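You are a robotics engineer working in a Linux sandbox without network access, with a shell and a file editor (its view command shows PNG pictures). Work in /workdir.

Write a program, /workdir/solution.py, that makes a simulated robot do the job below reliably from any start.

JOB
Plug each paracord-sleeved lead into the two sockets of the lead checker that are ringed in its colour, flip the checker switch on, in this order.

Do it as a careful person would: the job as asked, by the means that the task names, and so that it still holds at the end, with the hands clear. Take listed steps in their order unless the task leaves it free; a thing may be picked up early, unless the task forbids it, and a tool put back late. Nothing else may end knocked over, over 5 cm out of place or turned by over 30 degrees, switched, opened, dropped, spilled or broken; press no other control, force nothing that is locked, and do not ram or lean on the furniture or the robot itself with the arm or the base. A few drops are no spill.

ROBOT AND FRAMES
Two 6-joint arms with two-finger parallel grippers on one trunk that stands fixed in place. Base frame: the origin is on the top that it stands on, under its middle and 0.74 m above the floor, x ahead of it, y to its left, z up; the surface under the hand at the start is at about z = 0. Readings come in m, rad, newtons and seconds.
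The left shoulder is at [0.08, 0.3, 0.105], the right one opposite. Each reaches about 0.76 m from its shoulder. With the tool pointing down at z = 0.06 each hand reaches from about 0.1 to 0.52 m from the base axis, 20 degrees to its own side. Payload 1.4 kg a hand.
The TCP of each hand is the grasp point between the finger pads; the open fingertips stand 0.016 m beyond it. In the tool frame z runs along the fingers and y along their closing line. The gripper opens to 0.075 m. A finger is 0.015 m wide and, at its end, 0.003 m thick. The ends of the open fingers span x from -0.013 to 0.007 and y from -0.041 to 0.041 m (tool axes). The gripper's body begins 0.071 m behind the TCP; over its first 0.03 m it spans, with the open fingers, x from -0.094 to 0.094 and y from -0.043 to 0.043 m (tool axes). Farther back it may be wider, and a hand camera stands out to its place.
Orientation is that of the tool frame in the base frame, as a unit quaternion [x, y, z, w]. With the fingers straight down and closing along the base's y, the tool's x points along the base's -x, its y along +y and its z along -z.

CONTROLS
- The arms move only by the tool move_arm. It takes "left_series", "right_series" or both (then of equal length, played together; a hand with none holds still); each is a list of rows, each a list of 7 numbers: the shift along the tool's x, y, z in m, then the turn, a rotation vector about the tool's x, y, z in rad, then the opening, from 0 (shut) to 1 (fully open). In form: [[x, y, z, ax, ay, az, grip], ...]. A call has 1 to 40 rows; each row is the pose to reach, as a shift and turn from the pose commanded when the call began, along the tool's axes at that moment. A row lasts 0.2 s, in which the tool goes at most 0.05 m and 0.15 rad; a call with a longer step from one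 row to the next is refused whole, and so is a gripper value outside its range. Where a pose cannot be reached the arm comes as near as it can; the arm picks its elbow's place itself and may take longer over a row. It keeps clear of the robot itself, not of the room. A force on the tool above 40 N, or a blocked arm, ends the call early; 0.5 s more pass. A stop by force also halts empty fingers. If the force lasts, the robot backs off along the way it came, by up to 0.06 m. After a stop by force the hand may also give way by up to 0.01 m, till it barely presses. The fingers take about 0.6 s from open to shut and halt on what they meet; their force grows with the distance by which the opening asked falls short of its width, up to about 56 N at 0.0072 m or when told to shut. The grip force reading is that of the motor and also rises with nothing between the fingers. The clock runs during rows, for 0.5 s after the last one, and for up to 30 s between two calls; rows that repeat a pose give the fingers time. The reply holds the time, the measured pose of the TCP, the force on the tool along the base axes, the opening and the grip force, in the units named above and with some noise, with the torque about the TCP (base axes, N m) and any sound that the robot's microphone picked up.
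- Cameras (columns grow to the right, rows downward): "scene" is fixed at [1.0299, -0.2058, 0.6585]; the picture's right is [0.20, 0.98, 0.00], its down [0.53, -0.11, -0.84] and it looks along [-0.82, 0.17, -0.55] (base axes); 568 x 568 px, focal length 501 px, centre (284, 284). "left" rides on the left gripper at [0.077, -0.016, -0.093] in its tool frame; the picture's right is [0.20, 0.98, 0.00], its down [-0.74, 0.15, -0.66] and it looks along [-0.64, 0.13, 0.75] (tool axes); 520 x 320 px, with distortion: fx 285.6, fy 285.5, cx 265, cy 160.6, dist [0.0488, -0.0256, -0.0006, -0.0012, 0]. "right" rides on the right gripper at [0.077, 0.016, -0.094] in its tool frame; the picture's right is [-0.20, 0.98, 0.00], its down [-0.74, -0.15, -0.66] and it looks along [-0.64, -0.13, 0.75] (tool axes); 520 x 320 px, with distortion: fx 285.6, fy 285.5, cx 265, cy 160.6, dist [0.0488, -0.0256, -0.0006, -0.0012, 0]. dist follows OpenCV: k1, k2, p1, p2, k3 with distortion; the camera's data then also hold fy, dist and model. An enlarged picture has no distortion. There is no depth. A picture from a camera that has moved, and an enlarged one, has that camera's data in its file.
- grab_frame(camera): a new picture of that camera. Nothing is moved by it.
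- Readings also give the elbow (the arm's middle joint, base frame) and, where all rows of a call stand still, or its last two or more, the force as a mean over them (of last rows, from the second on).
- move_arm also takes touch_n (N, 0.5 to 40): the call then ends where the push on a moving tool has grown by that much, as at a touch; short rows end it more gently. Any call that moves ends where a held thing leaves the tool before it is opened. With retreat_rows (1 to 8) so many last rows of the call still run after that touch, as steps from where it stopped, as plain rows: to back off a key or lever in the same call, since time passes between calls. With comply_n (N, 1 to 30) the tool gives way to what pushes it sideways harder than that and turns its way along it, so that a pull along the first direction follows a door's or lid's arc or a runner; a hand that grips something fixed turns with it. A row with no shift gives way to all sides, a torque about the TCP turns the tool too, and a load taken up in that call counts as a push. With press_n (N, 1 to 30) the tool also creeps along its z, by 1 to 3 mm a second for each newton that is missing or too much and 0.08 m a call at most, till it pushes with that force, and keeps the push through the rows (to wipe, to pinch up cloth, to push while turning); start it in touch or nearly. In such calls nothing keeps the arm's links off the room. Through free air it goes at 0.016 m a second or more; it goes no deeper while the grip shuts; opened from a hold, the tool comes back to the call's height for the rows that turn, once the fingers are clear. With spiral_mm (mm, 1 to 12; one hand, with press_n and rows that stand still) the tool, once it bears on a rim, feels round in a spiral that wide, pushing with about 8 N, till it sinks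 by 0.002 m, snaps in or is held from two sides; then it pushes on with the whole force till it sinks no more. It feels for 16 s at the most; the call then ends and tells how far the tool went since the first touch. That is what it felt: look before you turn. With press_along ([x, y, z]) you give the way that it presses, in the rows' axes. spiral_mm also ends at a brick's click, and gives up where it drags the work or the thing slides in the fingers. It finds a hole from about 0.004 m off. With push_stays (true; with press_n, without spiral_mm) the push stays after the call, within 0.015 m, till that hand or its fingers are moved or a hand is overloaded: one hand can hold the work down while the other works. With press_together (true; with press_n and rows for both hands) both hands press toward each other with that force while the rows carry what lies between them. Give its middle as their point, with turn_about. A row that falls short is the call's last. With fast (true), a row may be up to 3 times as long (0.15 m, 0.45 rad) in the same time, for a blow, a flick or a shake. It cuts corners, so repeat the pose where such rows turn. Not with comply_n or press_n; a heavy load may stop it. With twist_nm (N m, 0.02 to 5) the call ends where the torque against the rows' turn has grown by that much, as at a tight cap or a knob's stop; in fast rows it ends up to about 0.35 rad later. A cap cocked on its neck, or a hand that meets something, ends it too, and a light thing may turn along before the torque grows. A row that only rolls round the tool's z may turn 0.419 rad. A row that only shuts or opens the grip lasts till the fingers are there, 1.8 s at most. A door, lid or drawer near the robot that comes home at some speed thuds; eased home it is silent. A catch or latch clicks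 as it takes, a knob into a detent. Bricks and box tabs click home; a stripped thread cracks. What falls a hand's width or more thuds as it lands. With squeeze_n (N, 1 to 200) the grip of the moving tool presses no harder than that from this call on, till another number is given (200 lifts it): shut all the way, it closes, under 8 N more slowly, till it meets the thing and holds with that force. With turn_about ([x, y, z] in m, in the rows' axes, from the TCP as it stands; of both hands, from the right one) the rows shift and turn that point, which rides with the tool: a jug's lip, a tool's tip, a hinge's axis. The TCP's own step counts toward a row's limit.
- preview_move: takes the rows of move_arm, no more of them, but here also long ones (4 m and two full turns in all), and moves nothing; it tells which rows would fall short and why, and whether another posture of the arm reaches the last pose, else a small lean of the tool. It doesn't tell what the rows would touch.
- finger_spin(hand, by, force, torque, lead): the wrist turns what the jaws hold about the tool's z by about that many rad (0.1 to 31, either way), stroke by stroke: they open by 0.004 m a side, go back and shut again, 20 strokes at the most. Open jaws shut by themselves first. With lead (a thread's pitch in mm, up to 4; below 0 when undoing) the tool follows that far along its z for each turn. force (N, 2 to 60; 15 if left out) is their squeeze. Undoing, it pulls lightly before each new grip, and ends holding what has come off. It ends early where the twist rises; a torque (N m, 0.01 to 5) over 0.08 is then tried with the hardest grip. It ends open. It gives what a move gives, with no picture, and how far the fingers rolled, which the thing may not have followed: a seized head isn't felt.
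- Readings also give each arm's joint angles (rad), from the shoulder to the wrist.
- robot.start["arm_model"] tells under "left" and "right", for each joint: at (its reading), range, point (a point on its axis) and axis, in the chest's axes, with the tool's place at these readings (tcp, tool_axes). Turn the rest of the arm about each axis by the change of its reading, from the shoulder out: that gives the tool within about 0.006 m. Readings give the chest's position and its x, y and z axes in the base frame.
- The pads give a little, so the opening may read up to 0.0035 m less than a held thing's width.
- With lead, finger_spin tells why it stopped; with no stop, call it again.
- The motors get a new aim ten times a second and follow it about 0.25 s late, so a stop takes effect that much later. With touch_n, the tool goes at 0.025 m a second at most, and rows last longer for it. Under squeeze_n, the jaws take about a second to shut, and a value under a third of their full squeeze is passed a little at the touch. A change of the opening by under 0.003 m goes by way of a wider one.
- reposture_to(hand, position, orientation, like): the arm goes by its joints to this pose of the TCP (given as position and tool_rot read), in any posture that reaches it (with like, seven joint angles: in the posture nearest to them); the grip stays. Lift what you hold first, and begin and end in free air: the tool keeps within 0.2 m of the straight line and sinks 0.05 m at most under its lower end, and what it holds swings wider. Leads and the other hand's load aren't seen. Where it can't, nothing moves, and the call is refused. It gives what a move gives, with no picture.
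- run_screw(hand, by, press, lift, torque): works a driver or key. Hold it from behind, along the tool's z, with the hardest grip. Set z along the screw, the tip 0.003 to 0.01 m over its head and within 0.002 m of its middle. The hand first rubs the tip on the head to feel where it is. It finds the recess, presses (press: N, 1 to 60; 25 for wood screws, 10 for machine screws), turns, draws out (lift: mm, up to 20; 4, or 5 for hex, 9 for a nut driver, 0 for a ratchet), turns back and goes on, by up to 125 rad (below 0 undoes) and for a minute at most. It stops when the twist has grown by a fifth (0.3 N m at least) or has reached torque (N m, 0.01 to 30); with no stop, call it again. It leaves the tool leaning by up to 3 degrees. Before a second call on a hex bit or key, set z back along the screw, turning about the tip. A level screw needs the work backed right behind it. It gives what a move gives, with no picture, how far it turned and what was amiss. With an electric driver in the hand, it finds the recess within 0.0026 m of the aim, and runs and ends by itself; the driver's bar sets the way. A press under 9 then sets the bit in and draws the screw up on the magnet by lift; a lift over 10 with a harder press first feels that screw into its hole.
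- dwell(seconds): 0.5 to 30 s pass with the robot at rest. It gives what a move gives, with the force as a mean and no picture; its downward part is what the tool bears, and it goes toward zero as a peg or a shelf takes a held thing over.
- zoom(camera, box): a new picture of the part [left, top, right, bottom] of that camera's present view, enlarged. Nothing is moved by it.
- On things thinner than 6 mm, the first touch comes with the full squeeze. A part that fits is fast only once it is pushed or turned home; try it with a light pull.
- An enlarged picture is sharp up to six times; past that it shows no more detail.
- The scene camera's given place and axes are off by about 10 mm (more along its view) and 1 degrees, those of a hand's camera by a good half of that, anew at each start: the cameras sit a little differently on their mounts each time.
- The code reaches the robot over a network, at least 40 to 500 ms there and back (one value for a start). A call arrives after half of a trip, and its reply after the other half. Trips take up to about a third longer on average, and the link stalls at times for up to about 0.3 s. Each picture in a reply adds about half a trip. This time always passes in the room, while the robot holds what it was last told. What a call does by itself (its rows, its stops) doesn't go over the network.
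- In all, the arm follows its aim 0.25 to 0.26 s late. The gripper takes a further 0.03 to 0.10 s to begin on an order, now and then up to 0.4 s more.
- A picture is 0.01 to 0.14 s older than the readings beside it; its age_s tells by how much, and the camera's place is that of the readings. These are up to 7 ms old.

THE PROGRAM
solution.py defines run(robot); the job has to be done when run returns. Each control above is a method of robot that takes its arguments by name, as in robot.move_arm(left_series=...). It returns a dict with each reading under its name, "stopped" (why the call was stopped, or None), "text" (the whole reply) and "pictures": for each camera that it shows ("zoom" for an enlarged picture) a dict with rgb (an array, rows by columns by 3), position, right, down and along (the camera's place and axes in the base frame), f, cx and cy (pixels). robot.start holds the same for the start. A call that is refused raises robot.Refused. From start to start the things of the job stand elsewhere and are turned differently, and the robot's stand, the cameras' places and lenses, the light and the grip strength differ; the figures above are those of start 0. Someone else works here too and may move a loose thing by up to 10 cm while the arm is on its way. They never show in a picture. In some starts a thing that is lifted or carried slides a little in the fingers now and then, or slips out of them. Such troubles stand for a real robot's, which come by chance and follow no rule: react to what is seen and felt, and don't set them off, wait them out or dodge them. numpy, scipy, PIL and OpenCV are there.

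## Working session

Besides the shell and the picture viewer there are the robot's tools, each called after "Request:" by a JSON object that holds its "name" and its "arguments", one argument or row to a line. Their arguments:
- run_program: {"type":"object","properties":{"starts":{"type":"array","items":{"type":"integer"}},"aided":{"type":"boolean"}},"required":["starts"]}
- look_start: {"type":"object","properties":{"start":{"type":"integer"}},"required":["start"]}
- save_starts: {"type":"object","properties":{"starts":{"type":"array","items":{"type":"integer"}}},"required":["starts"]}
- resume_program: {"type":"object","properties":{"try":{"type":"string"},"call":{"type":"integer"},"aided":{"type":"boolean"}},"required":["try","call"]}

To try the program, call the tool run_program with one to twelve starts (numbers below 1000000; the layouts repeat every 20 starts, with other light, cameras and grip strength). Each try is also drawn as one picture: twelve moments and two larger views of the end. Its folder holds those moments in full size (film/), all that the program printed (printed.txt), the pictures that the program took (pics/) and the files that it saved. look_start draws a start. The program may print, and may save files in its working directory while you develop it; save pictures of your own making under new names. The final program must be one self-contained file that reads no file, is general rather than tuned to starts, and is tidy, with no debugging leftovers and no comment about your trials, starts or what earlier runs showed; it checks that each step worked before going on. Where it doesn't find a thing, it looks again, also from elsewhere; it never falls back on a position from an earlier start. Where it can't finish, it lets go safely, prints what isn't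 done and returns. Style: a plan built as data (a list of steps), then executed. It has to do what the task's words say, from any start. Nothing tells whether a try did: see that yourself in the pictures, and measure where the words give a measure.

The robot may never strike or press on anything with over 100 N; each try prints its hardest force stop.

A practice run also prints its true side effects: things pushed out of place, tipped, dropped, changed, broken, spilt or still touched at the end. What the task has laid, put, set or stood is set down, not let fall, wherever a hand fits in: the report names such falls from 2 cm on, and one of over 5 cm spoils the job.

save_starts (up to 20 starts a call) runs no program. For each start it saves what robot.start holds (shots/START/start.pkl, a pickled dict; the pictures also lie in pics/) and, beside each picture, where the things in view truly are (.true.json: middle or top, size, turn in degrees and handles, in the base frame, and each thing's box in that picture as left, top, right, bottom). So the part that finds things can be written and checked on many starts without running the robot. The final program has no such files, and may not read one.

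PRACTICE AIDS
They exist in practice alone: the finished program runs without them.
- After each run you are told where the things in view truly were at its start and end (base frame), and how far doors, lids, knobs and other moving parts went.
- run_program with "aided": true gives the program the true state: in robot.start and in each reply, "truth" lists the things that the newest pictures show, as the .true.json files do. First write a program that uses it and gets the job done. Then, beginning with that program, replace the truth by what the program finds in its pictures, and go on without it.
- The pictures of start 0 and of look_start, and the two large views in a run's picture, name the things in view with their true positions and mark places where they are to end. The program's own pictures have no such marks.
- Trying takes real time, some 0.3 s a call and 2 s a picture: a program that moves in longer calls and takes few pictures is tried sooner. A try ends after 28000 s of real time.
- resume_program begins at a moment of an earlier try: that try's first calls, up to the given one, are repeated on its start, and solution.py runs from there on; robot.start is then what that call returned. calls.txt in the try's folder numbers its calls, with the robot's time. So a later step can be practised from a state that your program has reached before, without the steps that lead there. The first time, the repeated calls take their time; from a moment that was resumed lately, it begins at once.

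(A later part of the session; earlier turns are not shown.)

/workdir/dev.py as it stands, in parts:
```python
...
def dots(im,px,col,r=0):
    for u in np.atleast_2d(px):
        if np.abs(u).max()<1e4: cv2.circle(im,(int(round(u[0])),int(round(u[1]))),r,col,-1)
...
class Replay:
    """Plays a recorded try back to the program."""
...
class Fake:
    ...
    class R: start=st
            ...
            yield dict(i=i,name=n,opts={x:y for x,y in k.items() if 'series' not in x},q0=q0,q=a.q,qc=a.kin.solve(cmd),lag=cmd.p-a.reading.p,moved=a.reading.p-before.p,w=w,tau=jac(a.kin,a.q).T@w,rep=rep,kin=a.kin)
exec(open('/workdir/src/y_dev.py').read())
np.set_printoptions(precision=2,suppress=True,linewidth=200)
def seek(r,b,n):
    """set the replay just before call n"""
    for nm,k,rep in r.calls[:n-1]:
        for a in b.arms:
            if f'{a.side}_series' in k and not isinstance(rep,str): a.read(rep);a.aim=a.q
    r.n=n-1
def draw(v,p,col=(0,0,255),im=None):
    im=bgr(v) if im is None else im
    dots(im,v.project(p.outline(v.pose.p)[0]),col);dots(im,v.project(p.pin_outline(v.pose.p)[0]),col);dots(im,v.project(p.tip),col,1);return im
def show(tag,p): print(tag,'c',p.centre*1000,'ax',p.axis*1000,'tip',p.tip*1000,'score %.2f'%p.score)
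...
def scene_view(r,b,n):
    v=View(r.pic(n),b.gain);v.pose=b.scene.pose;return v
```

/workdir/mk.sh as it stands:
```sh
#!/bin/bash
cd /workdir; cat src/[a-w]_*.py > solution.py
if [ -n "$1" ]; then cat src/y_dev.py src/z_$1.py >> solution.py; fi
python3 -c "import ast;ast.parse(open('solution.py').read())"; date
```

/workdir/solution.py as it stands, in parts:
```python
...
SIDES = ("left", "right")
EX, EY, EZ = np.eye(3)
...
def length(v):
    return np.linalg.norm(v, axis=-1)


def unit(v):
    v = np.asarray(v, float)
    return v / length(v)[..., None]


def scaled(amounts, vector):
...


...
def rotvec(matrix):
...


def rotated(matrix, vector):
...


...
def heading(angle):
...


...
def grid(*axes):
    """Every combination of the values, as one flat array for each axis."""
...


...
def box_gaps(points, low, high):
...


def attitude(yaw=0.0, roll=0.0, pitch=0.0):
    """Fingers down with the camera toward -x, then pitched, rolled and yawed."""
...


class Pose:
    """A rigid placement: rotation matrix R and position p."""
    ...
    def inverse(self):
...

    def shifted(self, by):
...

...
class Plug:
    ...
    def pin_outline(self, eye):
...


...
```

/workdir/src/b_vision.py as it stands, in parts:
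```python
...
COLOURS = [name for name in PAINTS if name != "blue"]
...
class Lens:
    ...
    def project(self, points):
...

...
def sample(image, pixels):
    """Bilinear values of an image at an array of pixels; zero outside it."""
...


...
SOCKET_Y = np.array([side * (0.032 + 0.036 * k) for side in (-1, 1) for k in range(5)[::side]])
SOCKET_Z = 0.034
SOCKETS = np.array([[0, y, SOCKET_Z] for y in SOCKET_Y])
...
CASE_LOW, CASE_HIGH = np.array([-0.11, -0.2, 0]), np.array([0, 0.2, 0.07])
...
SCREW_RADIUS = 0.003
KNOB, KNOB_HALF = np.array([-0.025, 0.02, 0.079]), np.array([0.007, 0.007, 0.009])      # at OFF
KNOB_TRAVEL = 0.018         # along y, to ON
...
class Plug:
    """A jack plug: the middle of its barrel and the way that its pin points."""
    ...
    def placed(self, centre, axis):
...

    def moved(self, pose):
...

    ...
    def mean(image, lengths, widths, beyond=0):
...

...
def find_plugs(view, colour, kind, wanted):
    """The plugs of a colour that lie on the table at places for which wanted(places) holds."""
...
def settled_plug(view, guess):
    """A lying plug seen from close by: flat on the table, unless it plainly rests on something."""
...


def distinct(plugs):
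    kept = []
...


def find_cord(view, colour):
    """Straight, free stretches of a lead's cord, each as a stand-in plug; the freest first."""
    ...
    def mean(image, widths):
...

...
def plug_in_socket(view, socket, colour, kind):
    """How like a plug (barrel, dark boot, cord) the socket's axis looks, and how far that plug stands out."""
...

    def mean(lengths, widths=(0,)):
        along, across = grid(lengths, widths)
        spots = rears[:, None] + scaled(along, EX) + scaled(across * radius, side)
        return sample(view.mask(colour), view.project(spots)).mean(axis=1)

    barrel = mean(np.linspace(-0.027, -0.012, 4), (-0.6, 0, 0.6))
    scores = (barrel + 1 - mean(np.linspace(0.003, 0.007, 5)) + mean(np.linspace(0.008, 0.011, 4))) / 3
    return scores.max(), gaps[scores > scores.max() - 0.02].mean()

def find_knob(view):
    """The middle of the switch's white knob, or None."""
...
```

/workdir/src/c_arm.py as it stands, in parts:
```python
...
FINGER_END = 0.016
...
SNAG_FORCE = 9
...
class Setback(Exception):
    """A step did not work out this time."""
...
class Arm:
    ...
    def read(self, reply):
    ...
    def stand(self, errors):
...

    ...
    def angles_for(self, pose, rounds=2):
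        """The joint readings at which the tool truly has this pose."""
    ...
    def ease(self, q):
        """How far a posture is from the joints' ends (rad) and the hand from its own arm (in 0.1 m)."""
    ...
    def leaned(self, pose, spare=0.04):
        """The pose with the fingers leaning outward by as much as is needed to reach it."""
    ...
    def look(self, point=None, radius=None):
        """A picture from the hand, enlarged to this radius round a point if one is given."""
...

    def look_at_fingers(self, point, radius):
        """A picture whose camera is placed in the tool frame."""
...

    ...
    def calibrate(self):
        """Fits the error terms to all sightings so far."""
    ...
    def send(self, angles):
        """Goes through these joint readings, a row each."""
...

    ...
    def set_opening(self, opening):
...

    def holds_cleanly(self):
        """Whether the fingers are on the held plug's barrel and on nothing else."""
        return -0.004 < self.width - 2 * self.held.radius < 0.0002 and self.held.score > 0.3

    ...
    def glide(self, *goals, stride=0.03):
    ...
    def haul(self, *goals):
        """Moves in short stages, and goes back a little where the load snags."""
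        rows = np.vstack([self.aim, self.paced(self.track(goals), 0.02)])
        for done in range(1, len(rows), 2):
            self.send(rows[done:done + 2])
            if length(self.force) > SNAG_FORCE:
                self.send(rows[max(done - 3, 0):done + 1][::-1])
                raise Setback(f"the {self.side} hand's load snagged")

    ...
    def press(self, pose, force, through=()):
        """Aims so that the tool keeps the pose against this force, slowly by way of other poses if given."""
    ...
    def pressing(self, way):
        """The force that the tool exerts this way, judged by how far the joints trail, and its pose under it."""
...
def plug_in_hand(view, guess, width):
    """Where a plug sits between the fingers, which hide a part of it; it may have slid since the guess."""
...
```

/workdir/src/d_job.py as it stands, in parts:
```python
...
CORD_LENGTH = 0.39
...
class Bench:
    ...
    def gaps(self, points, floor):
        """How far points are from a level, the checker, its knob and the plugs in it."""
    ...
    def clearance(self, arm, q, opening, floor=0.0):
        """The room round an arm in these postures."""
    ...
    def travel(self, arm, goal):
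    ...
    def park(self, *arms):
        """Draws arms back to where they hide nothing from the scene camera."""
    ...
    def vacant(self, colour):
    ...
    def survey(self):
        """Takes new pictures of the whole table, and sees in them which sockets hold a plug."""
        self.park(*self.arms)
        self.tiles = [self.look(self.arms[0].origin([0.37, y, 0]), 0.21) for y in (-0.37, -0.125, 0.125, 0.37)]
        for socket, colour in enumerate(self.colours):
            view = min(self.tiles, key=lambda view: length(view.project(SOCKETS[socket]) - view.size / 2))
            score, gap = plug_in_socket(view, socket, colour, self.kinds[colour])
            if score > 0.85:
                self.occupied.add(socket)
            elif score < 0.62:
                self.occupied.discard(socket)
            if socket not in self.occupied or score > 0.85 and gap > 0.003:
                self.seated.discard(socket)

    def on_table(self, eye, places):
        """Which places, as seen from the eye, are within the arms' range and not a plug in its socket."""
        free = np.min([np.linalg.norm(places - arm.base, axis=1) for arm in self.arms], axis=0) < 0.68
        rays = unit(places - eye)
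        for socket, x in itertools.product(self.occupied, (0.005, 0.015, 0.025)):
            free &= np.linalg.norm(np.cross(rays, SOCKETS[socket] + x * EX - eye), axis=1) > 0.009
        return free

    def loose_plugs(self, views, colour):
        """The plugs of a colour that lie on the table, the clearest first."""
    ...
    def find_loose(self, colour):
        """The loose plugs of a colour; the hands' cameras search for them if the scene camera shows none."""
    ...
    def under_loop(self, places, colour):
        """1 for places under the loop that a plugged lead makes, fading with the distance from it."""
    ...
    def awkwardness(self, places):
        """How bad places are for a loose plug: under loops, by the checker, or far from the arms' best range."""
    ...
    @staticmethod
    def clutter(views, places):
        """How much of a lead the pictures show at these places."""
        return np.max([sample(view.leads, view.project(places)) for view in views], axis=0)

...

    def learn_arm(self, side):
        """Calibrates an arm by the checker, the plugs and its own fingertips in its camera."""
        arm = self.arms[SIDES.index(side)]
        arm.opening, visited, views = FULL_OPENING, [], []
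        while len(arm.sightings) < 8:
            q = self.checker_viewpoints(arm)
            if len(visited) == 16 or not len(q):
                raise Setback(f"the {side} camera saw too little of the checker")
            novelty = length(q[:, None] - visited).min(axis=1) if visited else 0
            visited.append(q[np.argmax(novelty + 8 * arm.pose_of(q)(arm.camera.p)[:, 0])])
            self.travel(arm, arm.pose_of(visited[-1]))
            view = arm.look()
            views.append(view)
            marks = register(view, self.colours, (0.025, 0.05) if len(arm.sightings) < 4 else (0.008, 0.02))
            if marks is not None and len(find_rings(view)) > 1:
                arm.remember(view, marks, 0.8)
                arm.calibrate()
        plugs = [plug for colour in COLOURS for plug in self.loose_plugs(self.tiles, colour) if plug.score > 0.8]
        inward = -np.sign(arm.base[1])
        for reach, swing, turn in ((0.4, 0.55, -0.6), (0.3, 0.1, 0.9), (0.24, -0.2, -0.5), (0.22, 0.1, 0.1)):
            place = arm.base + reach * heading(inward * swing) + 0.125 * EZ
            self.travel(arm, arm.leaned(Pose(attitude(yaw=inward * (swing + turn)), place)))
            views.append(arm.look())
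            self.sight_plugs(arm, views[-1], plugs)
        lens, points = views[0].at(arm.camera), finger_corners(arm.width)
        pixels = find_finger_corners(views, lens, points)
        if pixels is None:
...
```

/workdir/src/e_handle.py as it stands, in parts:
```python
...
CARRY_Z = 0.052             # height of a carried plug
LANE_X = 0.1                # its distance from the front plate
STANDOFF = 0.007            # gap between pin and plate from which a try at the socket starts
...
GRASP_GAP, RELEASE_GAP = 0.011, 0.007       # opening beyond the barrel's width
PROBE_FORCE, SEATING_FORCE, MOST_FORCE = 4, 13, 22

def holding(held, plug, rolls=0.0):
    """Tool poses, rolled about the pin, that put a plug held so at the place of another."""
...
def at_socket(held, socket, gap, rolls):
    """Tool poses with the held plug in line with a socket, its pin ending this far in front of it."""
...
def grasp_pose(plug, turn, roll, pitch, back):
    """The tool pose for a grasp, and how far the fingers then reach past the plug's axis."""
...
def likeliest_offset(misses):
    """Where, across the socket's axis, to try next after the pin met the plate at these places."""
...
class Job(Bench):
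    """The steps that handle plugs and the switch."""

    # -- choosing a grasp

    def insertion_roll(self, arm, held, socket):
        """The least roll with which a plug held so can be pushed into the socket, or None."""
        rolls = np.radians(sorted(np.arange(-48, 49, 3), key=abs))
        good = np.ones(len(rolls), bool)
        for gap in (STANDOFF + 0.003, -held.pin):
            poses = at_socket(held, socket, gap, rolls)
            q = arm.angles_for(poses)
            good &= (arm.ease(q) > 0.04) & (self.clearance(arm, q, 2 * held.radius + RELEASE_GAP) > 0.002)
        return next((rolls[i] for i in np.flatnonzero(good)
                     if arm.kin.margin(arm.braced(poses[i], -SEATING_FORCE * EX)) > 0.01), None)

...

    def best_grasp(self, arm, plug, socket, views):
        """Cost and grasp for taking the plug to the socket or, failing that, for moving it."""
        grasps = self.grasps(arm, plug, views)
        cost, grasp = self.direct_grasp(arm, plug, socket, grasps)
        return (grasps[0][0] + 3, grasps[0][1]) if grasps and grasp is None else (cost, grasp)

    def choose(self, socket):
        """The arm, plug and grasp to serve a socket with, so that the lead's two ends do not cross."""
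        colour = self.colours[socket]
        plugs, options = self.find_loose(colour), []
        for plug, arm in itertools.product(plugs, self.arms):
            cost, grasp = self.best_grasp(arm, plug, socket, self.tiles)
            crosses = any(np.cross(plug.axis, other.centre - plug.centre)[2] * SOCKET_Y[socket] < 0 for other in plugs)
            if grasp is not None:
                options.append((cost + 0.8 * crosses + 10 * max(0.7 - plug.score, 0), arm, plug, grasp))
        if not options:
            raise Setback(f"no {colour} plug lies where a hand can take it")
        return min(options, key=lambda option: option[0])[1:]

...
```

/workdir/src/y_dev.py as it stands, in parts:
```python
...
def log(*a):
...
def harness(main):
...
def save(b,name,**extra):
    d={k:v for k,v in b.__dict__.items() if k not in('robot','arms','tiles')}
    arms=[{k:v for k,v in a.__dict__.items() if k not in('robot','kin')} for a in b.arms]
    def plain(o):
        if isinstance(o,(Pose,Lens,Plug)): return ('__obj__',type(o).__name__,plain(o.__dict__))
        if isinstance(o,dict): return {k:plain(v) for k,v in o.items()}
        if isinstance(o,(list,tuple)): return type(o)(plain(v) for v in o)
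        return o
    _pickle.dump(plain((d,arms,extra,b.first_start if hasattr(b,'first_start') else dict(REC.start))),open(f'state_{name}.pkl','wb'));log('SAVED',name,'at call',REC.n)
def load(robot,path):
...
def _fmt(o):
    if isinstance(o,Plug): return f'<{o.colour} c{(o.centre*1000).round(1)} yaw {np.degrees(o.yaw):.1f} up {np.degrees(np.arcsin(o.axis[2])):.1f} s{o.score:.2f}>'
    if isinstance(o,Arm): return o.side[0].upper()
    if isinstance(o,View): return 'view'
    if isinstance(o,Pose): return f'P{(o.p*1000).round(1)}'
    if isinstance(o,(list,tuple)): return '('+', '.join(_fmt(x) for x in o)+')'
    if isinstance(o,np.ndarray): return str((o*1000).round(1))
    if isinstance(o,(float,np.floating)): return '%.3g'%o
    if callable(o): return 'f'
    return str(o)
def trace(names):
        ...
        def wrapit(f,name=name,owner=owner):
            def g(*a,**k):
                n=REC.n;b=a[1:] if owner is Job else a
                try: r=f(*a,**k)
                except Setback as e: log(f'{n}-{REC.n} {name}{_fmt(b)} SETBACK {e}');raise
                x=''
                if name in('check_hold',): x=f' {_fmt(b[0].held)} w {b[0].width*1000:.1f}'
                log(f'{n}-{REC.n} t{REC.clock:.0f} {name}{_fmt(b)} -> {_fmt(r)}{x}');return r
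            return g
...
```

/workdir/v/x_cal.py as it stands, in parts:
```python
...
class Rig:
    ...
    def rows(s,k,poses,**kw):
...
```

```bash
cd /workdir; python3 - <<'E'
s=open('src/e_handle.py').read()
head=s[:s.index("    def choose(self, socket):")]
head=head.replace('''    """The steps that handle plugs and the switch."""
''','''    """The steps that handle plugs and the switch."""

    def __init__(self, robot):
        super().__init__(robot)
        self.tried = []         # arm and place of each try at the present plug
        self.drags = 0          # how often its cord was dragged
''').replace("PROBE_FORCE, SEATING_FORCE, MOST_FORCE = 4, 13, 22","PROBE_FORCE, SEATING_FORCE, MOST_FORCE = 3.5, 13, 22")
body='''    def next_lead(self):
        """The lead to work on: one that is begun, else the first of the order in which loops cover the fewest plugs."""
        begun = [colour for colour in self.unplugged() if len(self.vacant(colour)) < 2]
        if begun:
            return begun[0]
        plugs = {colour: self.loose_plugs(self.tiles, colour) for colour in self.unplugged()}

        @functools.cache
        def covers(first, later):
            lane = SOCKETS[self.sockets(later)] + LANE_X * EX
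            return sum(self.under_loop(plug.centre + drag * min(lane - plug.centre, key=length), first)
                       for plug in plugs[later] for drag in (0, 0.4))

        return min(itertools.permutations(plugs), key=lambda order: sum(covers(*pair) for pair in itertools.combinations(order, 2))
                   - 3 * sum(min(plug.score, 0.8) for plug in plugs[order[0]]))[0]

    def choose(self, plugs):
        """The arm, plug, grasp and socket to go on with, such that the lead's other end stays in the open; or None."""
        options = []
        for plug, arm in itertools.product(plugs, self.arms):
            tries = sum(who is arm and length(place - plug.centre) < 0.02 for who, place in self.tried)
            grasps = self.grasps(arm, plug, self.tiles) if tries < 2 else []
            for socket in self.vacant(plug.colour) if grasps else []:
                cost, grasp = self.best_grasp(arm, plug, socket, grasps)
                for other in (other.centre for other in plugs if other is not plug):
                    crosses = np.cross(plug.axis, other - plug.centre)[2] * SOCKET_Y[socket] < 0
                    drag = max(length(SOCKETS[socket] + LANE_X * EX - other) - 0.25, 0)
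                    cost += 0.8 * crosses + 30 * drag + 1.5 * (length(other - LANE_X * EX) < length(plug.centre - LANE_X * EX))
                options.append((cost + 3 * tries + 10 * max(0.7 - plug.score, 0), (arm, plug, grasp, socket)))
        return min(options, key=lambda option: option[0], default=(0, None))[1]

    # -- picking a plug up

    def spot_plug(self, arm, plug, radius):
        """The plug as the hand's camera sees it now, and the picture; it may have been moved."""
        for view_radius, stray in ((radius, 0.025), (None, 0.13)):
            view = arm.look(*((plug.centre, view_radius) if view_radius else ()))
            found = find_plugs(view, plug.colour, plug.kind,
                               lambda places: (length(places - plug.centre) < stray) & self.on_table(view.pose.p, places))
            if found:
                seen = max(found, key=lambda seen: seen.score - 8 * length(seen.centre - plug.centre))
                return settled_plug(view, seen), view
        raise Setback(f"the {plug.colour} plug is not to be seen where it was")

    def covered(self, plug, view):
        """Whether the hand's picture and the scene's agree that another lead hangs over a plug."""
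        along, across, up = grid(np.linspace(-0.018, 0.022, 21), np.linspace(-0.011, 0.011, 9), np.arange(0.002, 0.034, 0.002))
        places = plug.centre + scaled(along, plug.axis) + scaled(across, np.cross(EZ, plug.axis)) + scaled(up + plug.radius, EZ)
        return any(np.sum(self.clutter([view], places, colour) * self.clutter(self.tiles, places, colour)) > 5
                   for colour in COLOURS if colour != plug.colour)

    def hover(self, arm, pose, height):
        self.travel(arm, arm.leaned(pose.shifted(height * unit(EZ - pose.R[:, 2]))))

    def approach(self, arm, plug, grasp, socket):
        """Brings the open fingers to just over a plug, following it by sight; returns plug and grasp."""
        close = False
        for _ in range(7):
            arm.opening = 2 * plug.radius + GRASP_GAP if close else 0.05
            pose = grasp_pose(plug, *grasp)[0]
            self.hover(arm, pose, 0.017 if close else 0.055)
            seen, view = self.spot_plug(arm, plug, 0.034 if close else 0.05)
            if self.drags < 2 and self.covered(seen, view):
                self.tried += [(either, seen.centre) for either in 2 * self.arms]
                raise Setback(f"another lead hangs over the {plug.colour} plug")
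            stayed = length(seen.centre - plug.centre) < (0.005 if close else 0.02) and seen.axis @ plug.axis > 0.98
            plug, grasp = seen, self.best_grasp(arm, seen, socket, self.grasps(arm, seen, [view]))[1]
            if grasp is None:
                break
            if close and stayed and length(rotvec(grasp_pose(plug, *grasp)[0].R @ pose.R.T)) < 0.3:
                return plug, grasp
            close = stayed
        raise Setback(f"the {arm.side} hand cannot get over the {plug.colour} plug")

    def close_on(self, arm, pose):
        """Lowers the open fingers to a pose and shuts them; returns the pose that they got to."""
        arm.glide(arm.leaned(pose.shifted(-0.013 * pose.R[:, 2]), 0.02), arm.leaned(pose, 0.02), stride=0.005)
        reached = arm.pose
        if reached.p[2] > pose.p[2] + 0.0035:
            raise Setback(f"the {arm.side} fingers came down on something")
        arm.set_opening(0)
        return reached

    def pick(self, arm, plug, grasp):
        """Takes hold of the plug under the hand and lifts it."""
        pose = grasp_pose(plug, *grasp)[0]
        held = plug.moved(self.close_on(arm, pose).inverse())
        arm.held = held.placed(held.centre * [1, 0, 1], held.axis * [1, 0, 1])
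        arm.check_grip()
        arm.glide(arm.leaned(pose.shifted(0.012 * EZ)), stride=0.005)
        self.check_hold(arm)
        if length(arm.force) > SNAG_FORCE or not arm.holds_cleanly():
            arm.glide(arm.leaned(pose, 0.02), stride=0.005)
            self.let_go(arm)
            raise Setback(f"the fingers took more than the {plug.colour} plug, or took it askew")

    def check_hold(self, arm):
        """Measures where the plug is between the fingers now."""
        arm.check_grip()
        view = arm.look_at_fingers(arm.held.centre + 0.3 * arm.held.pin * arm.held.axis, 0.03)
        arm.held = plug_in_hand(view, arm.held, arm.width)

    def carry(self, arm, goal):
        """Carries the held plug, clear of the checker's front, to above where the tool pose would put it."""
        def raised(pose):
            centre = pose(arm.held.centre)
            return arm.leaned(pose.shifted([max(LANE_X - centre[0], 0), 0, max(CARRY_Z - centre[2], 0)]))

        here, out = arm.pose, raised(arm.pose)
        under = self.gaps(here(arm.held.tip) * [1, 1, 0] + SOCKET_Z * EZ, -1) < 0.02
        corner = arm.leaned(here.shifted((out.p - here.p) * ([0.5, 0, 0] if under else [0.1, 0, 1])))
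        arm.haul(corner, out, raised(goal))

    def put_down(self, arm):
        """Lays the held plug on a free spot from which a hand can take it to its socket."""
        held = arm.held
        here = held.moved(arm.pose)
        sockets = SOCKETS[self.sockets(held.colour)]
        anchors = [SOCKETS[i] for i in self.sockets(held.colour) if i in self.occupied]
        xs, ys, swings = grid(np.arange(0.08, 0.25, 0.02), np.arange(-0.34, 0.35, 0.02), np.radians(np.arange(-120, 121, 20)))
        centres, axes = np.stack([xs, ys, np.full(len(xs), held.radius + 0.001)], axis=1), heading(math.pi + swings)
        along, across = grid(np.linspace(-0.025, 0.025, 7), np.linspace(-0.018, 0.018, 7))
        ground = centres[:, None] + along[:, None] * axes[:, None] + across[:, None] * np.cross(EZ, axes)[:, None]
        costs = (8 * self.clutter(self.tiles, ground * [1, 1, 0.3]).mean(axis=1) + 2 * self.awkwardness(centres)
                 + 0.5 * swings ** 2 + 0.2 * length(axes - here.axis) + 2 * length(centres - here.centre)
                 + 2 * length(centres[:, None] - sockets).min(axis=1) + 0.2 * self.random.random(len(xs))
                 + sum(30 * np.maximum(length(centres - anchor) - 0.28, 0) for anchor in anchors))
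        poses = Pose(np.array([holding(held, held.placed(centre, axis)).R for centre, axis in zip(centres, axes)]), centres)
        poses = poses.shifted(-rotated(poses.R, held.centre))
        q = arm.angles_for(poses, rounds=1)
        costs[(arm.ease(q) < 0.06) | (self.clearance(arm, q, 0.03, -1) < 0.01)] = math.inf
        if costs.min() == math.inf:
            raise Setback(f"there is no place to lay the {held.colour} plug")
        self.carry(arm, poses[costs.argmin()])
        arm.glide(poses[costs.argmin()], stride=0.008)
        self.let_go(arm)

    def let_go(self, arm):
        """Opens the fingers a little and draws them up off whatever is between them."""
        arm.held = None
        arm.set_opening(max(arm.width + 0.0015 + RELEASE_GAP, arm.opening, 0.016))
        pose = arm.pose
        arm.glide(arm.leaned(pose.shifted(0.003 * EX - 0.035 * pose.R[:, 2])), stride=0.008)

    def free_hands(self):
        """Sets down whatever a hand holds, where it is if need be, and lets go."""
        for arm in self.arms:
            if arm.held is not None and box_gaps(arm.pose(arm.held.tip), CASE_LOW, CASE_HIGH - 0.004 * EX) > 0:
                try:
                    arm.check_grip()
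                    self.put_down(arm)
                except Setback:
                    with contextlib.suppress(Setback):
                        room = self.clearance(arm, arm.q, arm.width) - 0.004
                        arm.haul(arm.leaned(arm.pose.shifted(-max(room, 0) * (arm.held is not None) * EZ)))
            if arm.opening == 0:
                self.let_go(arm)

    # -- drawing a plug into the open by its cord

    def choose_drag(self, colour, plugs):
        """The arm, a free stretch of the cord, and the shift of it that brings the plug to a better place."""
        cords = distinct([cord for view in self.tiles for cord in find_cord(view, colour)])
        anchors = [SOCKETS[i] + 0.04 * EX for i in self.sockets(colour) if i in self.occupied]
        sizes, angles = grid([0.06, 0.09, 0.12, 0.15], np.radians(np.arange(0, 360, 20)))
        shifts, options = scaled(sizes, heading(angles)), []
        for cord, arm, way in itertools.product(cords, self.arms, (1, -1)):
            cord = cord.placed(cord.centre, way * cord.axis)
            end = min((plug.centre for plug in plugs), key=lambda end: length(end - cord.centre), default=cord.centre)
            rest, goals = length(end - cord.centre), cord.centre + shifts
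            ends = goals - scaled(np.minimum(rest, length(goals - end)), unit(goals - end))
            poses = grasp_pose(cord, 0, 0, 0, 0)[0].shifted(np.vstack([np.zeros(3), shifts / 2, shifts]))
            q = arm.angles_for(poses, rounds=1)
            if arm.ease(q[0]) < 0.06:
                continue
            bad = (arm.ease(q) < 0.04) | (self.clearance(arm, q, 0.024, -1) < 0.02)
            costs = (self.awkwardness(ends) + 0.5 * self.awkwardness(goals) + 0.5 * self.awkwardness(cord.centre) - cord.score
                     + 10 * np.maximum(0.06 - length(ends - end), 0) + 0.2 * self.random.random(len(goals)))
            for anchor in anchors:
                bad[-len(goals):] |= length(goals - anchor) > min(length(cord.centre - anchor) + 0.07, CORD_LENGTH - 0.04 - rest)
            good = np.flatnonzero(~(bad[0] | bad[1:].reshape(2, -1).any(axis=0)))
            options += [(costs[i], (arm, cord, shifts[i])) for i in good]
        if not options:
            raise Setback(f"neither a {colour} plug nor its cord lies where a hand can take it")
        return min(options, key=lambda option: option[0])[1]

    def drag(self, arm, cord, shift):
        arm.opening = 0.05
        self.hover(arm, grasp_pose(cord, 0, 0, 0, 0)[0], 0.055)
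        seen = min(find_cord(arm.look(cord.centre, 0.08), cord.colour), default=None,
                   key=lambda seen: length(seen.centre - cord.centre) - 0.05 * (seen.score + abs(seen.axis @ cord.axis)))
        if seen is None or length(seen.centre - cord.centre) > 0.06:
            raise Setback(f"the {cord.colour} cord is not to be seen where it was")
        pose = grasp_pose(seen, math.pi * (seen.axis @ cord.axis < 0), 0, 0, 0)[0]
        arm.opening = 0.024
        self.hover(arm, pose, 0.045)
        self.close_on(arm, pose)
        if not 0.0005 < arm.width < 0.006:
            raise Setback(f"the fingers did not close on the {cord.colour} cord alone")
        arm.haul(arm.leaned(pose.shifted(0.008 * EZ)), arm.leaned(pose.shifted(shift + 0.008 * EZ)))
        self.let_go(arm)

    # -- plugging it in

    def feel(self, arm, socket):
        """The force with which the hand pushes toward the plate, and the pin's end relative to the socket."""
        force, pose = arm.pressing(-EX)
        return force, pose(arm.held.tip) - SOCKETS[socket]

    def slide(self, arm, socket, at, way, done):
        """Works the plug in (way 1) or out (-1) with rising force until done(); tells whether it got there."""
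        force, tip = self.feel(arm, socket)
        for _ in range(40):
            if done() or way * force > MOST_FORCE:
                break
            arm.press(at(tip[0] - way * 0.004), -force * EX)
            before, (force, tip) = tip[0], self.feel(arm, socket)
            force += way * (1.2 if way * (before - tip[0]) < 0.002 else -0.3)
        reached = done()
        arm.press(at(tip[0]), 0 * EX)
        return reached

    def seat(self, arm, socket, at):
        """Pushes the plug in till it snaps and tries it with a light pull; draws it out again if it is not fast."""
        if self.slide(arm, socket, at, 1, lambda: "snap" in arm.sounds):
            depth = self.feel(arm, socket)[1][0]
            arm.press(at(depth), PROBE_FORCE * EX)
            fast = self.feel(arm, socket)[1][0] < depth + 0.005 and "pop" not in arm.sounds
            arm.press(at(depth), 0 * EX)
            if fast:
                self.occupied.add(socket)
                self.seated.add(socket)
                self.tried, self.drags = [], 0
                self.let_go(arm)
                return
        if self.slide(arm, socket, at, -1, lambda: self.feel(arm, socket)[1][0] > 0):
            self.occupied.discard(socket)
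            arm.glide(at(STANDOFF), stride=0.005)
        raise Setback(f"the {arm.held.colour} plug did not snap home")

    def insert(self, arm, socket, roll):
        """Feels for the socket's bore and seats the plug in it."""
        held, misses, offset = arm.held, [], np.zeros(3)

        def at(gap):
            return at_socket(held, socket, gap, roll).shifted(offset)

        arm.haul(arm.leaned(at(STANDOFF + 0.005).shifted((CARRY_Z - SOCKET_Z) * EZ)), at(STANDOFF))
        arm.sounds.clear()
        while len(misses) < 9:
            arm.check_grip()
            offset = likeliest_offset(misses)
            arm.press(at(-0.007), -PROBE_FORCE * EX, through=[at(STANDOFF), at(0)])
            tip = self.feel(arm, socket)[1]
            if tip[0] < min([-0.0035] + [miss[0] - 0.0025 for miss in misses[:1]]):
                offset = tip * [0, 1, 1]
                return self.seat(arm, socket, at)
            misses.append(tip)
            arm.glide(at(tip[0]), at(STANDOFF), stride=0.005)
        raise Setback(f"the {held.colour} plug did not find its socket")

    def deliver(self, arm, socket):
        """Takes the held plug to the socket and plugs it in."""
        def roll():
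            angle = self.insertion_roll(arm, arm.held, socket)
            if angle is None or not arm.holds_cleanly():
                raise Setback(f"the {arm.held.colour} plug needs another grip")
            return angle

        self.carry(arm, at_socket(arm.held, socket, STANDOFF, roll()))
        self.check_hold(arm)
        self.insert(arm, socket, roll())

    def press_home(self, socket):
        """Takes hold of a plug that sits loosely in its socket, and seats it."""
        colour = self.colours[socket]
        held = Plug(colour, self.kinds[colour], [0.002, 0, 0.01], EX, 1.0)
        gap = max(plug_in_socket(self.look(SOCKETS[socket] + 0.03 * EX, 0.06), socket, colour, held.kind)[1], 0)
        rolls = [(self.insertion_roll(arm, held, socket), arm) for arm in self.arms]
        roll, arm = min((pair for pair in rolls if pair[0] is not None), key=lambda pair: abs(pair[0]), default=(0, None))
        if arm is None:
            raise Setback(f"no hand gets at the loose {colour} plug")

        def at(gap):
            return at_socket(held, socket, gap, roll)

        arm.opening = 2 * held.radius + RELEASE_GAP
        self.hover(arm, at(gap - held.pin), 0.035)
        self.close_on(arm, at(gap - held.pin))
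        arm.held = held
        arm.check_grip()
        arm.sounds.clear()
        self.seat(arm, socket, at)

    def unplugged(self):
        return [colour for colour in COLOURS if len(self.seated.intersection(self.sockets(colour))) < 2]

    def plug_an_end(self):
        """Plugs the next end of a lead, or brings it to where that can be done."""
        colour = self.next_lead()
        loose = (self.occupied - self.seated).intersection(self.sockets(colour))
        if loose:
            return self.press_home(min(loose))
        plugs = self.find_loose(colour)
        choice = self.choose(plugs)
        if choice is None:
            self.tried, self.drags = [], self.drags + 1
            return self.drag(*self.choose_drag(colour, plugs))
        arm, plug, grasp, socket = choice
        self.tried.append((arm, plug.centre))
        self.pick(arm, *self.approach(arm, plug, grasp, socket))
        return self.deliver(arm, socket)

    # -- the switch

    def switched_on(self):
        return self.knob[1] > KNOB[1] + 0.8 * KNOB_TRAVEL

    def push_switch(self):
        """Straddles the knob and pushes it to ON with the inside of a finger."""
        opening = 0.036
        start = Pose(attitude(), self.knob + (FINGER_END - 0.004) * EZ)
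        touch = start.shifted((opening / 2 - KNOB_HALF[1]) * EY)
        end = touch.shifted((KNOB[1] + KNOB_TRAVEL - self.knob[1]) * EY)
        arm = max(self.arms, key=lambda arm: min(arm.ease(arm.angles_for(pose)) for pose in (start, end)))
        start, touch, end = (arm.leaned(pose, 0.08) for pose in (start, touch, end))
        arm.opening = opening
        self.hover(arm, start, 0.03)
        arm.glide(start, touch, stride=0.005)
        for force in (3, 6, 10, 15):
            arm.press(end, force * EY)
            if arm.pressing(EY)[1].p[1] > end.p[1] - 0.004:
                break
        arm.glide(end.shifted(-0.007 * EY), arm.leaned(end.shifted(0.035 * EZ - 0.007 * EY)), stride=0.006)

    def take_stock(self):
        """Empties the hands, draws them back, and looks how things stand."""
        self.free_hands()
        if self.colours:
            self.survey()
'''
open('src/e_handle.py','w').write(head.replace('''    def best_grasp(self, arm, plug, socket, views):
        """Cost and grasp for taking the plug to the socket or, failing that, for moving it."""
        grasps = self.grasps(arm, plug, views)
''','''    def best_grasp(self, arm, plug, socket, grasps):
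        """Cost and grasp for taking the plug to the socket or, failing that, for moving it."""
''')+body)
open('src/f_plan.py','w').write('''

# ---------------------------------------------------------------- the plan

Step = collections.namedtuple("Step", "name action done tries")


def make_plan(job):
    def plugged(count):
        return lambda: len(COLOURS) - len(job.unplugged()) >= count

    def calibration(arm):
        return Step(f"calibrate the {arm.side} arm", lambda: job.learn_arm(arm), lambda: arm.corners is not None, 3)

    return [Step("find the checker", job.find_checker, lambda: bool(job.tiles), 4),
            *map(calibration, job.arms),
            *(Step(f"plug lead {count} of {len(COLOURS)}", job.plug_an_end, plugged(count), 24)
              for count in range(1, len(COLOURS) + 1)),
            Step("switch the checker on", job.push_switch, job.switched_on, 4)]


def execute(step, job):
    """Tries a step till its check passes; returns None then, else what went wrong last."""
    trouble = "its check failed"
    for _ in range(step.tries):
        if step.done():
            break
        for action in (step.action, job.take_stock):
            try:
                action()
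            except Setback as setback:
                trouble = str(setback)
    return None if step.done() else trouble


def run(robot):
    job = Job(robot)
    plan = make_plan(job)
    for index, step in enumerate(plan):
        trouble = execute(step, job)
        if trouble:
            print(f"Could not {step.name}: {trouble}.")
            print("Not done:", "; ".join(step.name for step in plan[index:]) + ".")
            print("Leads not plugged:", ", ".join(job.unplugged()) or "none")
            return
    print("All leads are plugged and the checker is on.")
''')
s=open('src/c_arm.py').read()
s=s.replace('''    def holds_cleanly(self):''','''    def check_grip(self):
        held = self.held
        if self.width < 2 * held.radius - 0.004:
            self.held = None
            raise Setback(f"the {held.colour} plug is not between the fingers")

    def holds_cleanly(self):''')
s=s.replace("-0.004 < self.width - 2 * self.held.radius < 0.0002 and","self.width < 2 * self.held.radius + 0.0002 and")
s=s.replace('''            self.send(rows[done:done + 2])
''','''            self.send(rows[done:done + 2])
            if self.held is not None:
                self.check_grip()
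''')
open('src/c_arm.py','w').write(s)
s=open('src/d_job.py').read()
s=s.replace('''    def clutter(views, places):
        """How much of a lead the pictures show at these places."""
        return np.max([sample(view.leads, view.project(places)) for view in views], axis=0)''','''    def clutter(views, places, colour=None):
        """How much of any lead, or of that of one colour, the pictures show at these places."""
        return np.max([sample(view.mask(colour) if colour else view.leads, view.project(places)) for view in views], axis=0)''')
s=s.replace('''        for socket, colour in enumerate(self.colours):
            view = min(self.tiles, key=lambda view: length(view.project(SOCKETS[socket]) - view.size / 2))
            score, gap = plug_in_socket(view, socket, colour, self.kinds[colour])
''','''        knob = find_knob(self.tile_of(KNOB))
        self.knob = self.knob if knob is None else knob
        for socket, colour in enumerate(self.colours):
            score, gap = plug_in_socket(self.tile_of(SOCKETS[socket]), socket, colour, self.kinds[colour])
''').replace("score > 0.85 and gap > 0.003:","score > 0.85 and gap > 0.18 * self.kinds[colour][1]:")
s=s.replace("    def on_table",'''    def tile_of(self, point):
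        return min(self.tiles, key=lambda view: length(view.project(point) - view.size / 2))

    def on_table''',1)
s=s.replace("sees in them which sockets hold a plug.","sees in them how the switch and the sockets stand.")
s=s.replace("def learn_arm(self, side):","def learn_arm(self, arm):").replace("        arm = self.arms[SIDES.index(side)]\n","")
s=s.replace('''        arm.calibrate()
        self.park(arm)
''','''        arm.calibrate()
''')
open('src/d_job.py','w').write(s)
s=open('src/b_vision.py').read()
s=s.replace('''    def mean(lengths, widths=(0,)):
        along, across = grid(lengths, widths)
        spots = rears[:, None] + scaled(along, EX) + scaled(across * radius, side)
        return sample(view.mask(colour), view.project(spots)).mean(axis=1)

    barrel = mean(np.linspace(-0.027, -0.012, 4), (-0.6, 0, 0.6))
    scores = (barrel + 1 - mean(np.linspace(0.003, 0.007, 5)) + mean(np.linspace(0.008, 0.011, 4))) / 3
''','''    def mean(image, first, last, widths=(0,)):
        along, across = grid(np.linspace(first, last, 5), widths)
        return sample(image, view.project(rears[:, None] + scaled(along, EX) + scaled(across * radius, side))).mean(axis=1)

    mask = view.mask(colour)
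    scores = (mean(mask, -0.027, -0.012, (-0.6, 0, 0.6)) + 1 - mean(view.leads, 0.003, 0.007) + mean(mask, 0.008, 0.011)) / 3
''')
open('src/b_vision.py','w').write(s)
s=open('src/y_dev.py').read()
s=s.replace("if k not in('robot','arms','tiles')}","if k not in('robot','arms','tiles','tried')}")
s=s.replace("    if callable(o): return 'f'","    if isinstance(o,Job): return ''\n    if callable(o): return 'f'")
s=s.replace("                log(f'{n}-{REC.n} t{REC.clock:.0f}","                if name=='survey': x=f' occ {sorted(a[0].occupied-a[0].seated)} seated {len(a[0].seated)} knob {a[0].knob[1]*1000:.1f}'\n                log(f'{n}-{REC.n} t{REC.clock:.0f}")
open('src/y_dev.py','w').write(s)
s=open('dev.py').read()
s=s.replace("dots(im,v.project(p.pin_outline(v.pose.p)[0]),col);","")
open('dev.py','w').write(s)
E
cat > src/z_exp4.py <<'E'

_run=run
def main(robot):
    trace("choose spot_plug approach pick check_hold put_down feel seat insert deliver next_lead survey let_go find_loose choose_drag drag press_home push_switch learn_arm find_checker free_hands anchor")
    stock=Job.take_stock
    def take_stock(b):
        stock(b)
        if all(a.corners is not None for a in b.arms): save(b,'cal' if not _os.path.exists('state_cal.pkl') else REC.n)
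    Job.take_stock=take_stock
    _run(robot)
run=harness(main)
E
./mk.sh exp4; python3 -m pyflakes solution.py 2>/dev/null | head; cat > t23.py <<'E'
from dev import *
for run,n0 in(('010_start3',727),('010_start2',458),('010_start0',70),('010_start3',67),('010_start2',70)):
    r=Replay(run);b,_=load(r,r.dir+'/state_cal.pkl');b.park=lambda *a:None
    vs=iter([scene_view(r,b,n0+k) for k in(4,1,2,7)]);b.look=lambda *a:next(vs)
    b.survey();b.seated=set(b.occupied);b.tiles=[scene_view(r,b,n0+k) for k in range(8)]
    t=time.time();c=b.next_lead();print(b.occupied,b.knob*1000,c,time.time()-t);plugs=b.loose_plugs(b.tiles,c);print(_fmt(b.choose(plugs)),time.time()-t)
    print(_fmt(b.choose_drag(c,plugs)),time.time()-t)
    if n0>100:
        n={727:736,458:467}[n0];seek(r,b,n);a=b.arms[n0==727];v=a.look();print('covered',b.covered(plugs[0],v))
    for a in b.arms:
        p=Pose(attitude(), b.knob + (FINGER_END - 0.004) * EZ);print(a.ease(a.angles_for(p)),rotvec(a.leaned(p,.08).R@p.R.T))
E
python3 t23.py
```

```text
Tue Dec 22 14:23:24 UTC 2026
{0, 1, 3, 5, 6, 7, 9} [-25.    22.75  79.  ] green 0.00013375282287597656Traceback (most recent call last):
  File "/workdir/t23.py", line 6, in <module>
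    t=time.time();c=b.next_lead();print(b.occupied,b.knob*1000,c,time.time()-t);plugs=b.loose_plugs(b.tiles,c);print(_fmt(b.choose(plugs)),time.time()-t)
                                                                                                                     ^^^^
NameError: name '_fmt' is not defined
```

```bash
cd /workdir; echo "fmt=_fmt" >> dev.py; sed -i 's/_fmt/fmt/g' t23.py; python3 t23.py
```

```text
{0, 1, 3, 5, 6, 7, 9} [-25.    22.75  79.  ] green 0.00015401840209960938
(R, <green c[  32.8 -142.4    6. ] yaw -146.3 up -0.1 s0.59>, (0, 0, 0, 0.008), 4) 0.6896350383758545
(L, <green c[153.6  31.2   6. ] yaw 150.0 up 0.0 s1.00>, [15.6 88.6  0. ]) 1.0173771381378174
covered True
0.30082875669388565 [0. 0. 0.]
0.3134359624923364 [0. 0. 0.]
{0, 1, 2, 3, 4, 5, 6, 7, 8} [-25.  22.  79.] teal 9.918212890625e-05
(L, <teal c[125.1  33.6   6. ] yaw 127.5 up -0.2 s0.75>, (0, 0, 0, 0.008), 9) 0.8232886791229248
(R, <teal c[ 155.7 -113.2    6. ] yaw -30.0 up -0.0 s1.00>, [-10.4  59.1   0. ]) 1.1573576927185059
covered True
0.2871361711708729 [0. 0. 0.]
-0.12625750076128883 [ 0.08 -0.05  0.  ]
set() [-25.    22.25  79.  ] green 2.9750521183013916
(R, <green c[  84.2 -151.3    6. ] yaw 169.8 up -0.3 s0.86>, (0, 0, 0, 0.002), 4) 3.7186379432678223
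(R, <green c[ 156.2 -163.3    6. ] yaw 172.5 up 0.0 s1.00>, [ 91.9 -77.1   0. ]) 3.98583722114563
0.23415735451392994 [0. 0. 0.]
0.2878442688060638 [0. 0. 0.]
set() [-25.    22.75  79.  ] purple 3.871868133544922
(R, <purple c[211.4 -45.5   7.5] yaw -103.2 up 0.3 s0.93>, (0, 0, 0, 0.002), 5) 4.298655033111572
(L, <purple c[237.2 128.9   6. ] yaw 67.5 up 0.0 s0.98>, [-75.  129.9   0. ]) 4.459689617156982
0.30082875669388565 [0. 0. 0.]
0.3134359624923364 [0. 0. 0.]
set() [-25.  22.  79.] purple 2.9870285987854004
(R, <purple c[113.9 -48.6   7.5] yaw -72.2 up 1.1 s0.96>, (0, 0, -0.0698, 0.002), 5) 4.044710874557495
(L, <purple c[138.  49.   6.] yaw 97.5 up 0.0 s1.00>, [ 26.  147.7   0. ]) 4.390842437744141
0.2871361711708729 [0. 0. 0.]
-0.12625750076128883 [ 0.08 -0.05  0.  ]
```

```bash
cd /workdir; sed -i 's/np.array(\[-0.025, 0.02, 0.079\])/np.array([-0.025, 0.022, 0.079])/' src/b_vision.py
python3 - <<'E'
s=open('/workdir/src/e_handle.py').read()
s=s.replace("+ 10 * np.maximum(0.06 - length(ends - end), 0) +","+ 10 * rest + 30 * np.maximum(0.06 - length(ends - end), 0) +")
open('/workdir/src/e_handle.py','w').write(s)
E
./mk.sh exp4
```

```text
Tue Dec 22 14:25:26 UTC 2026
```

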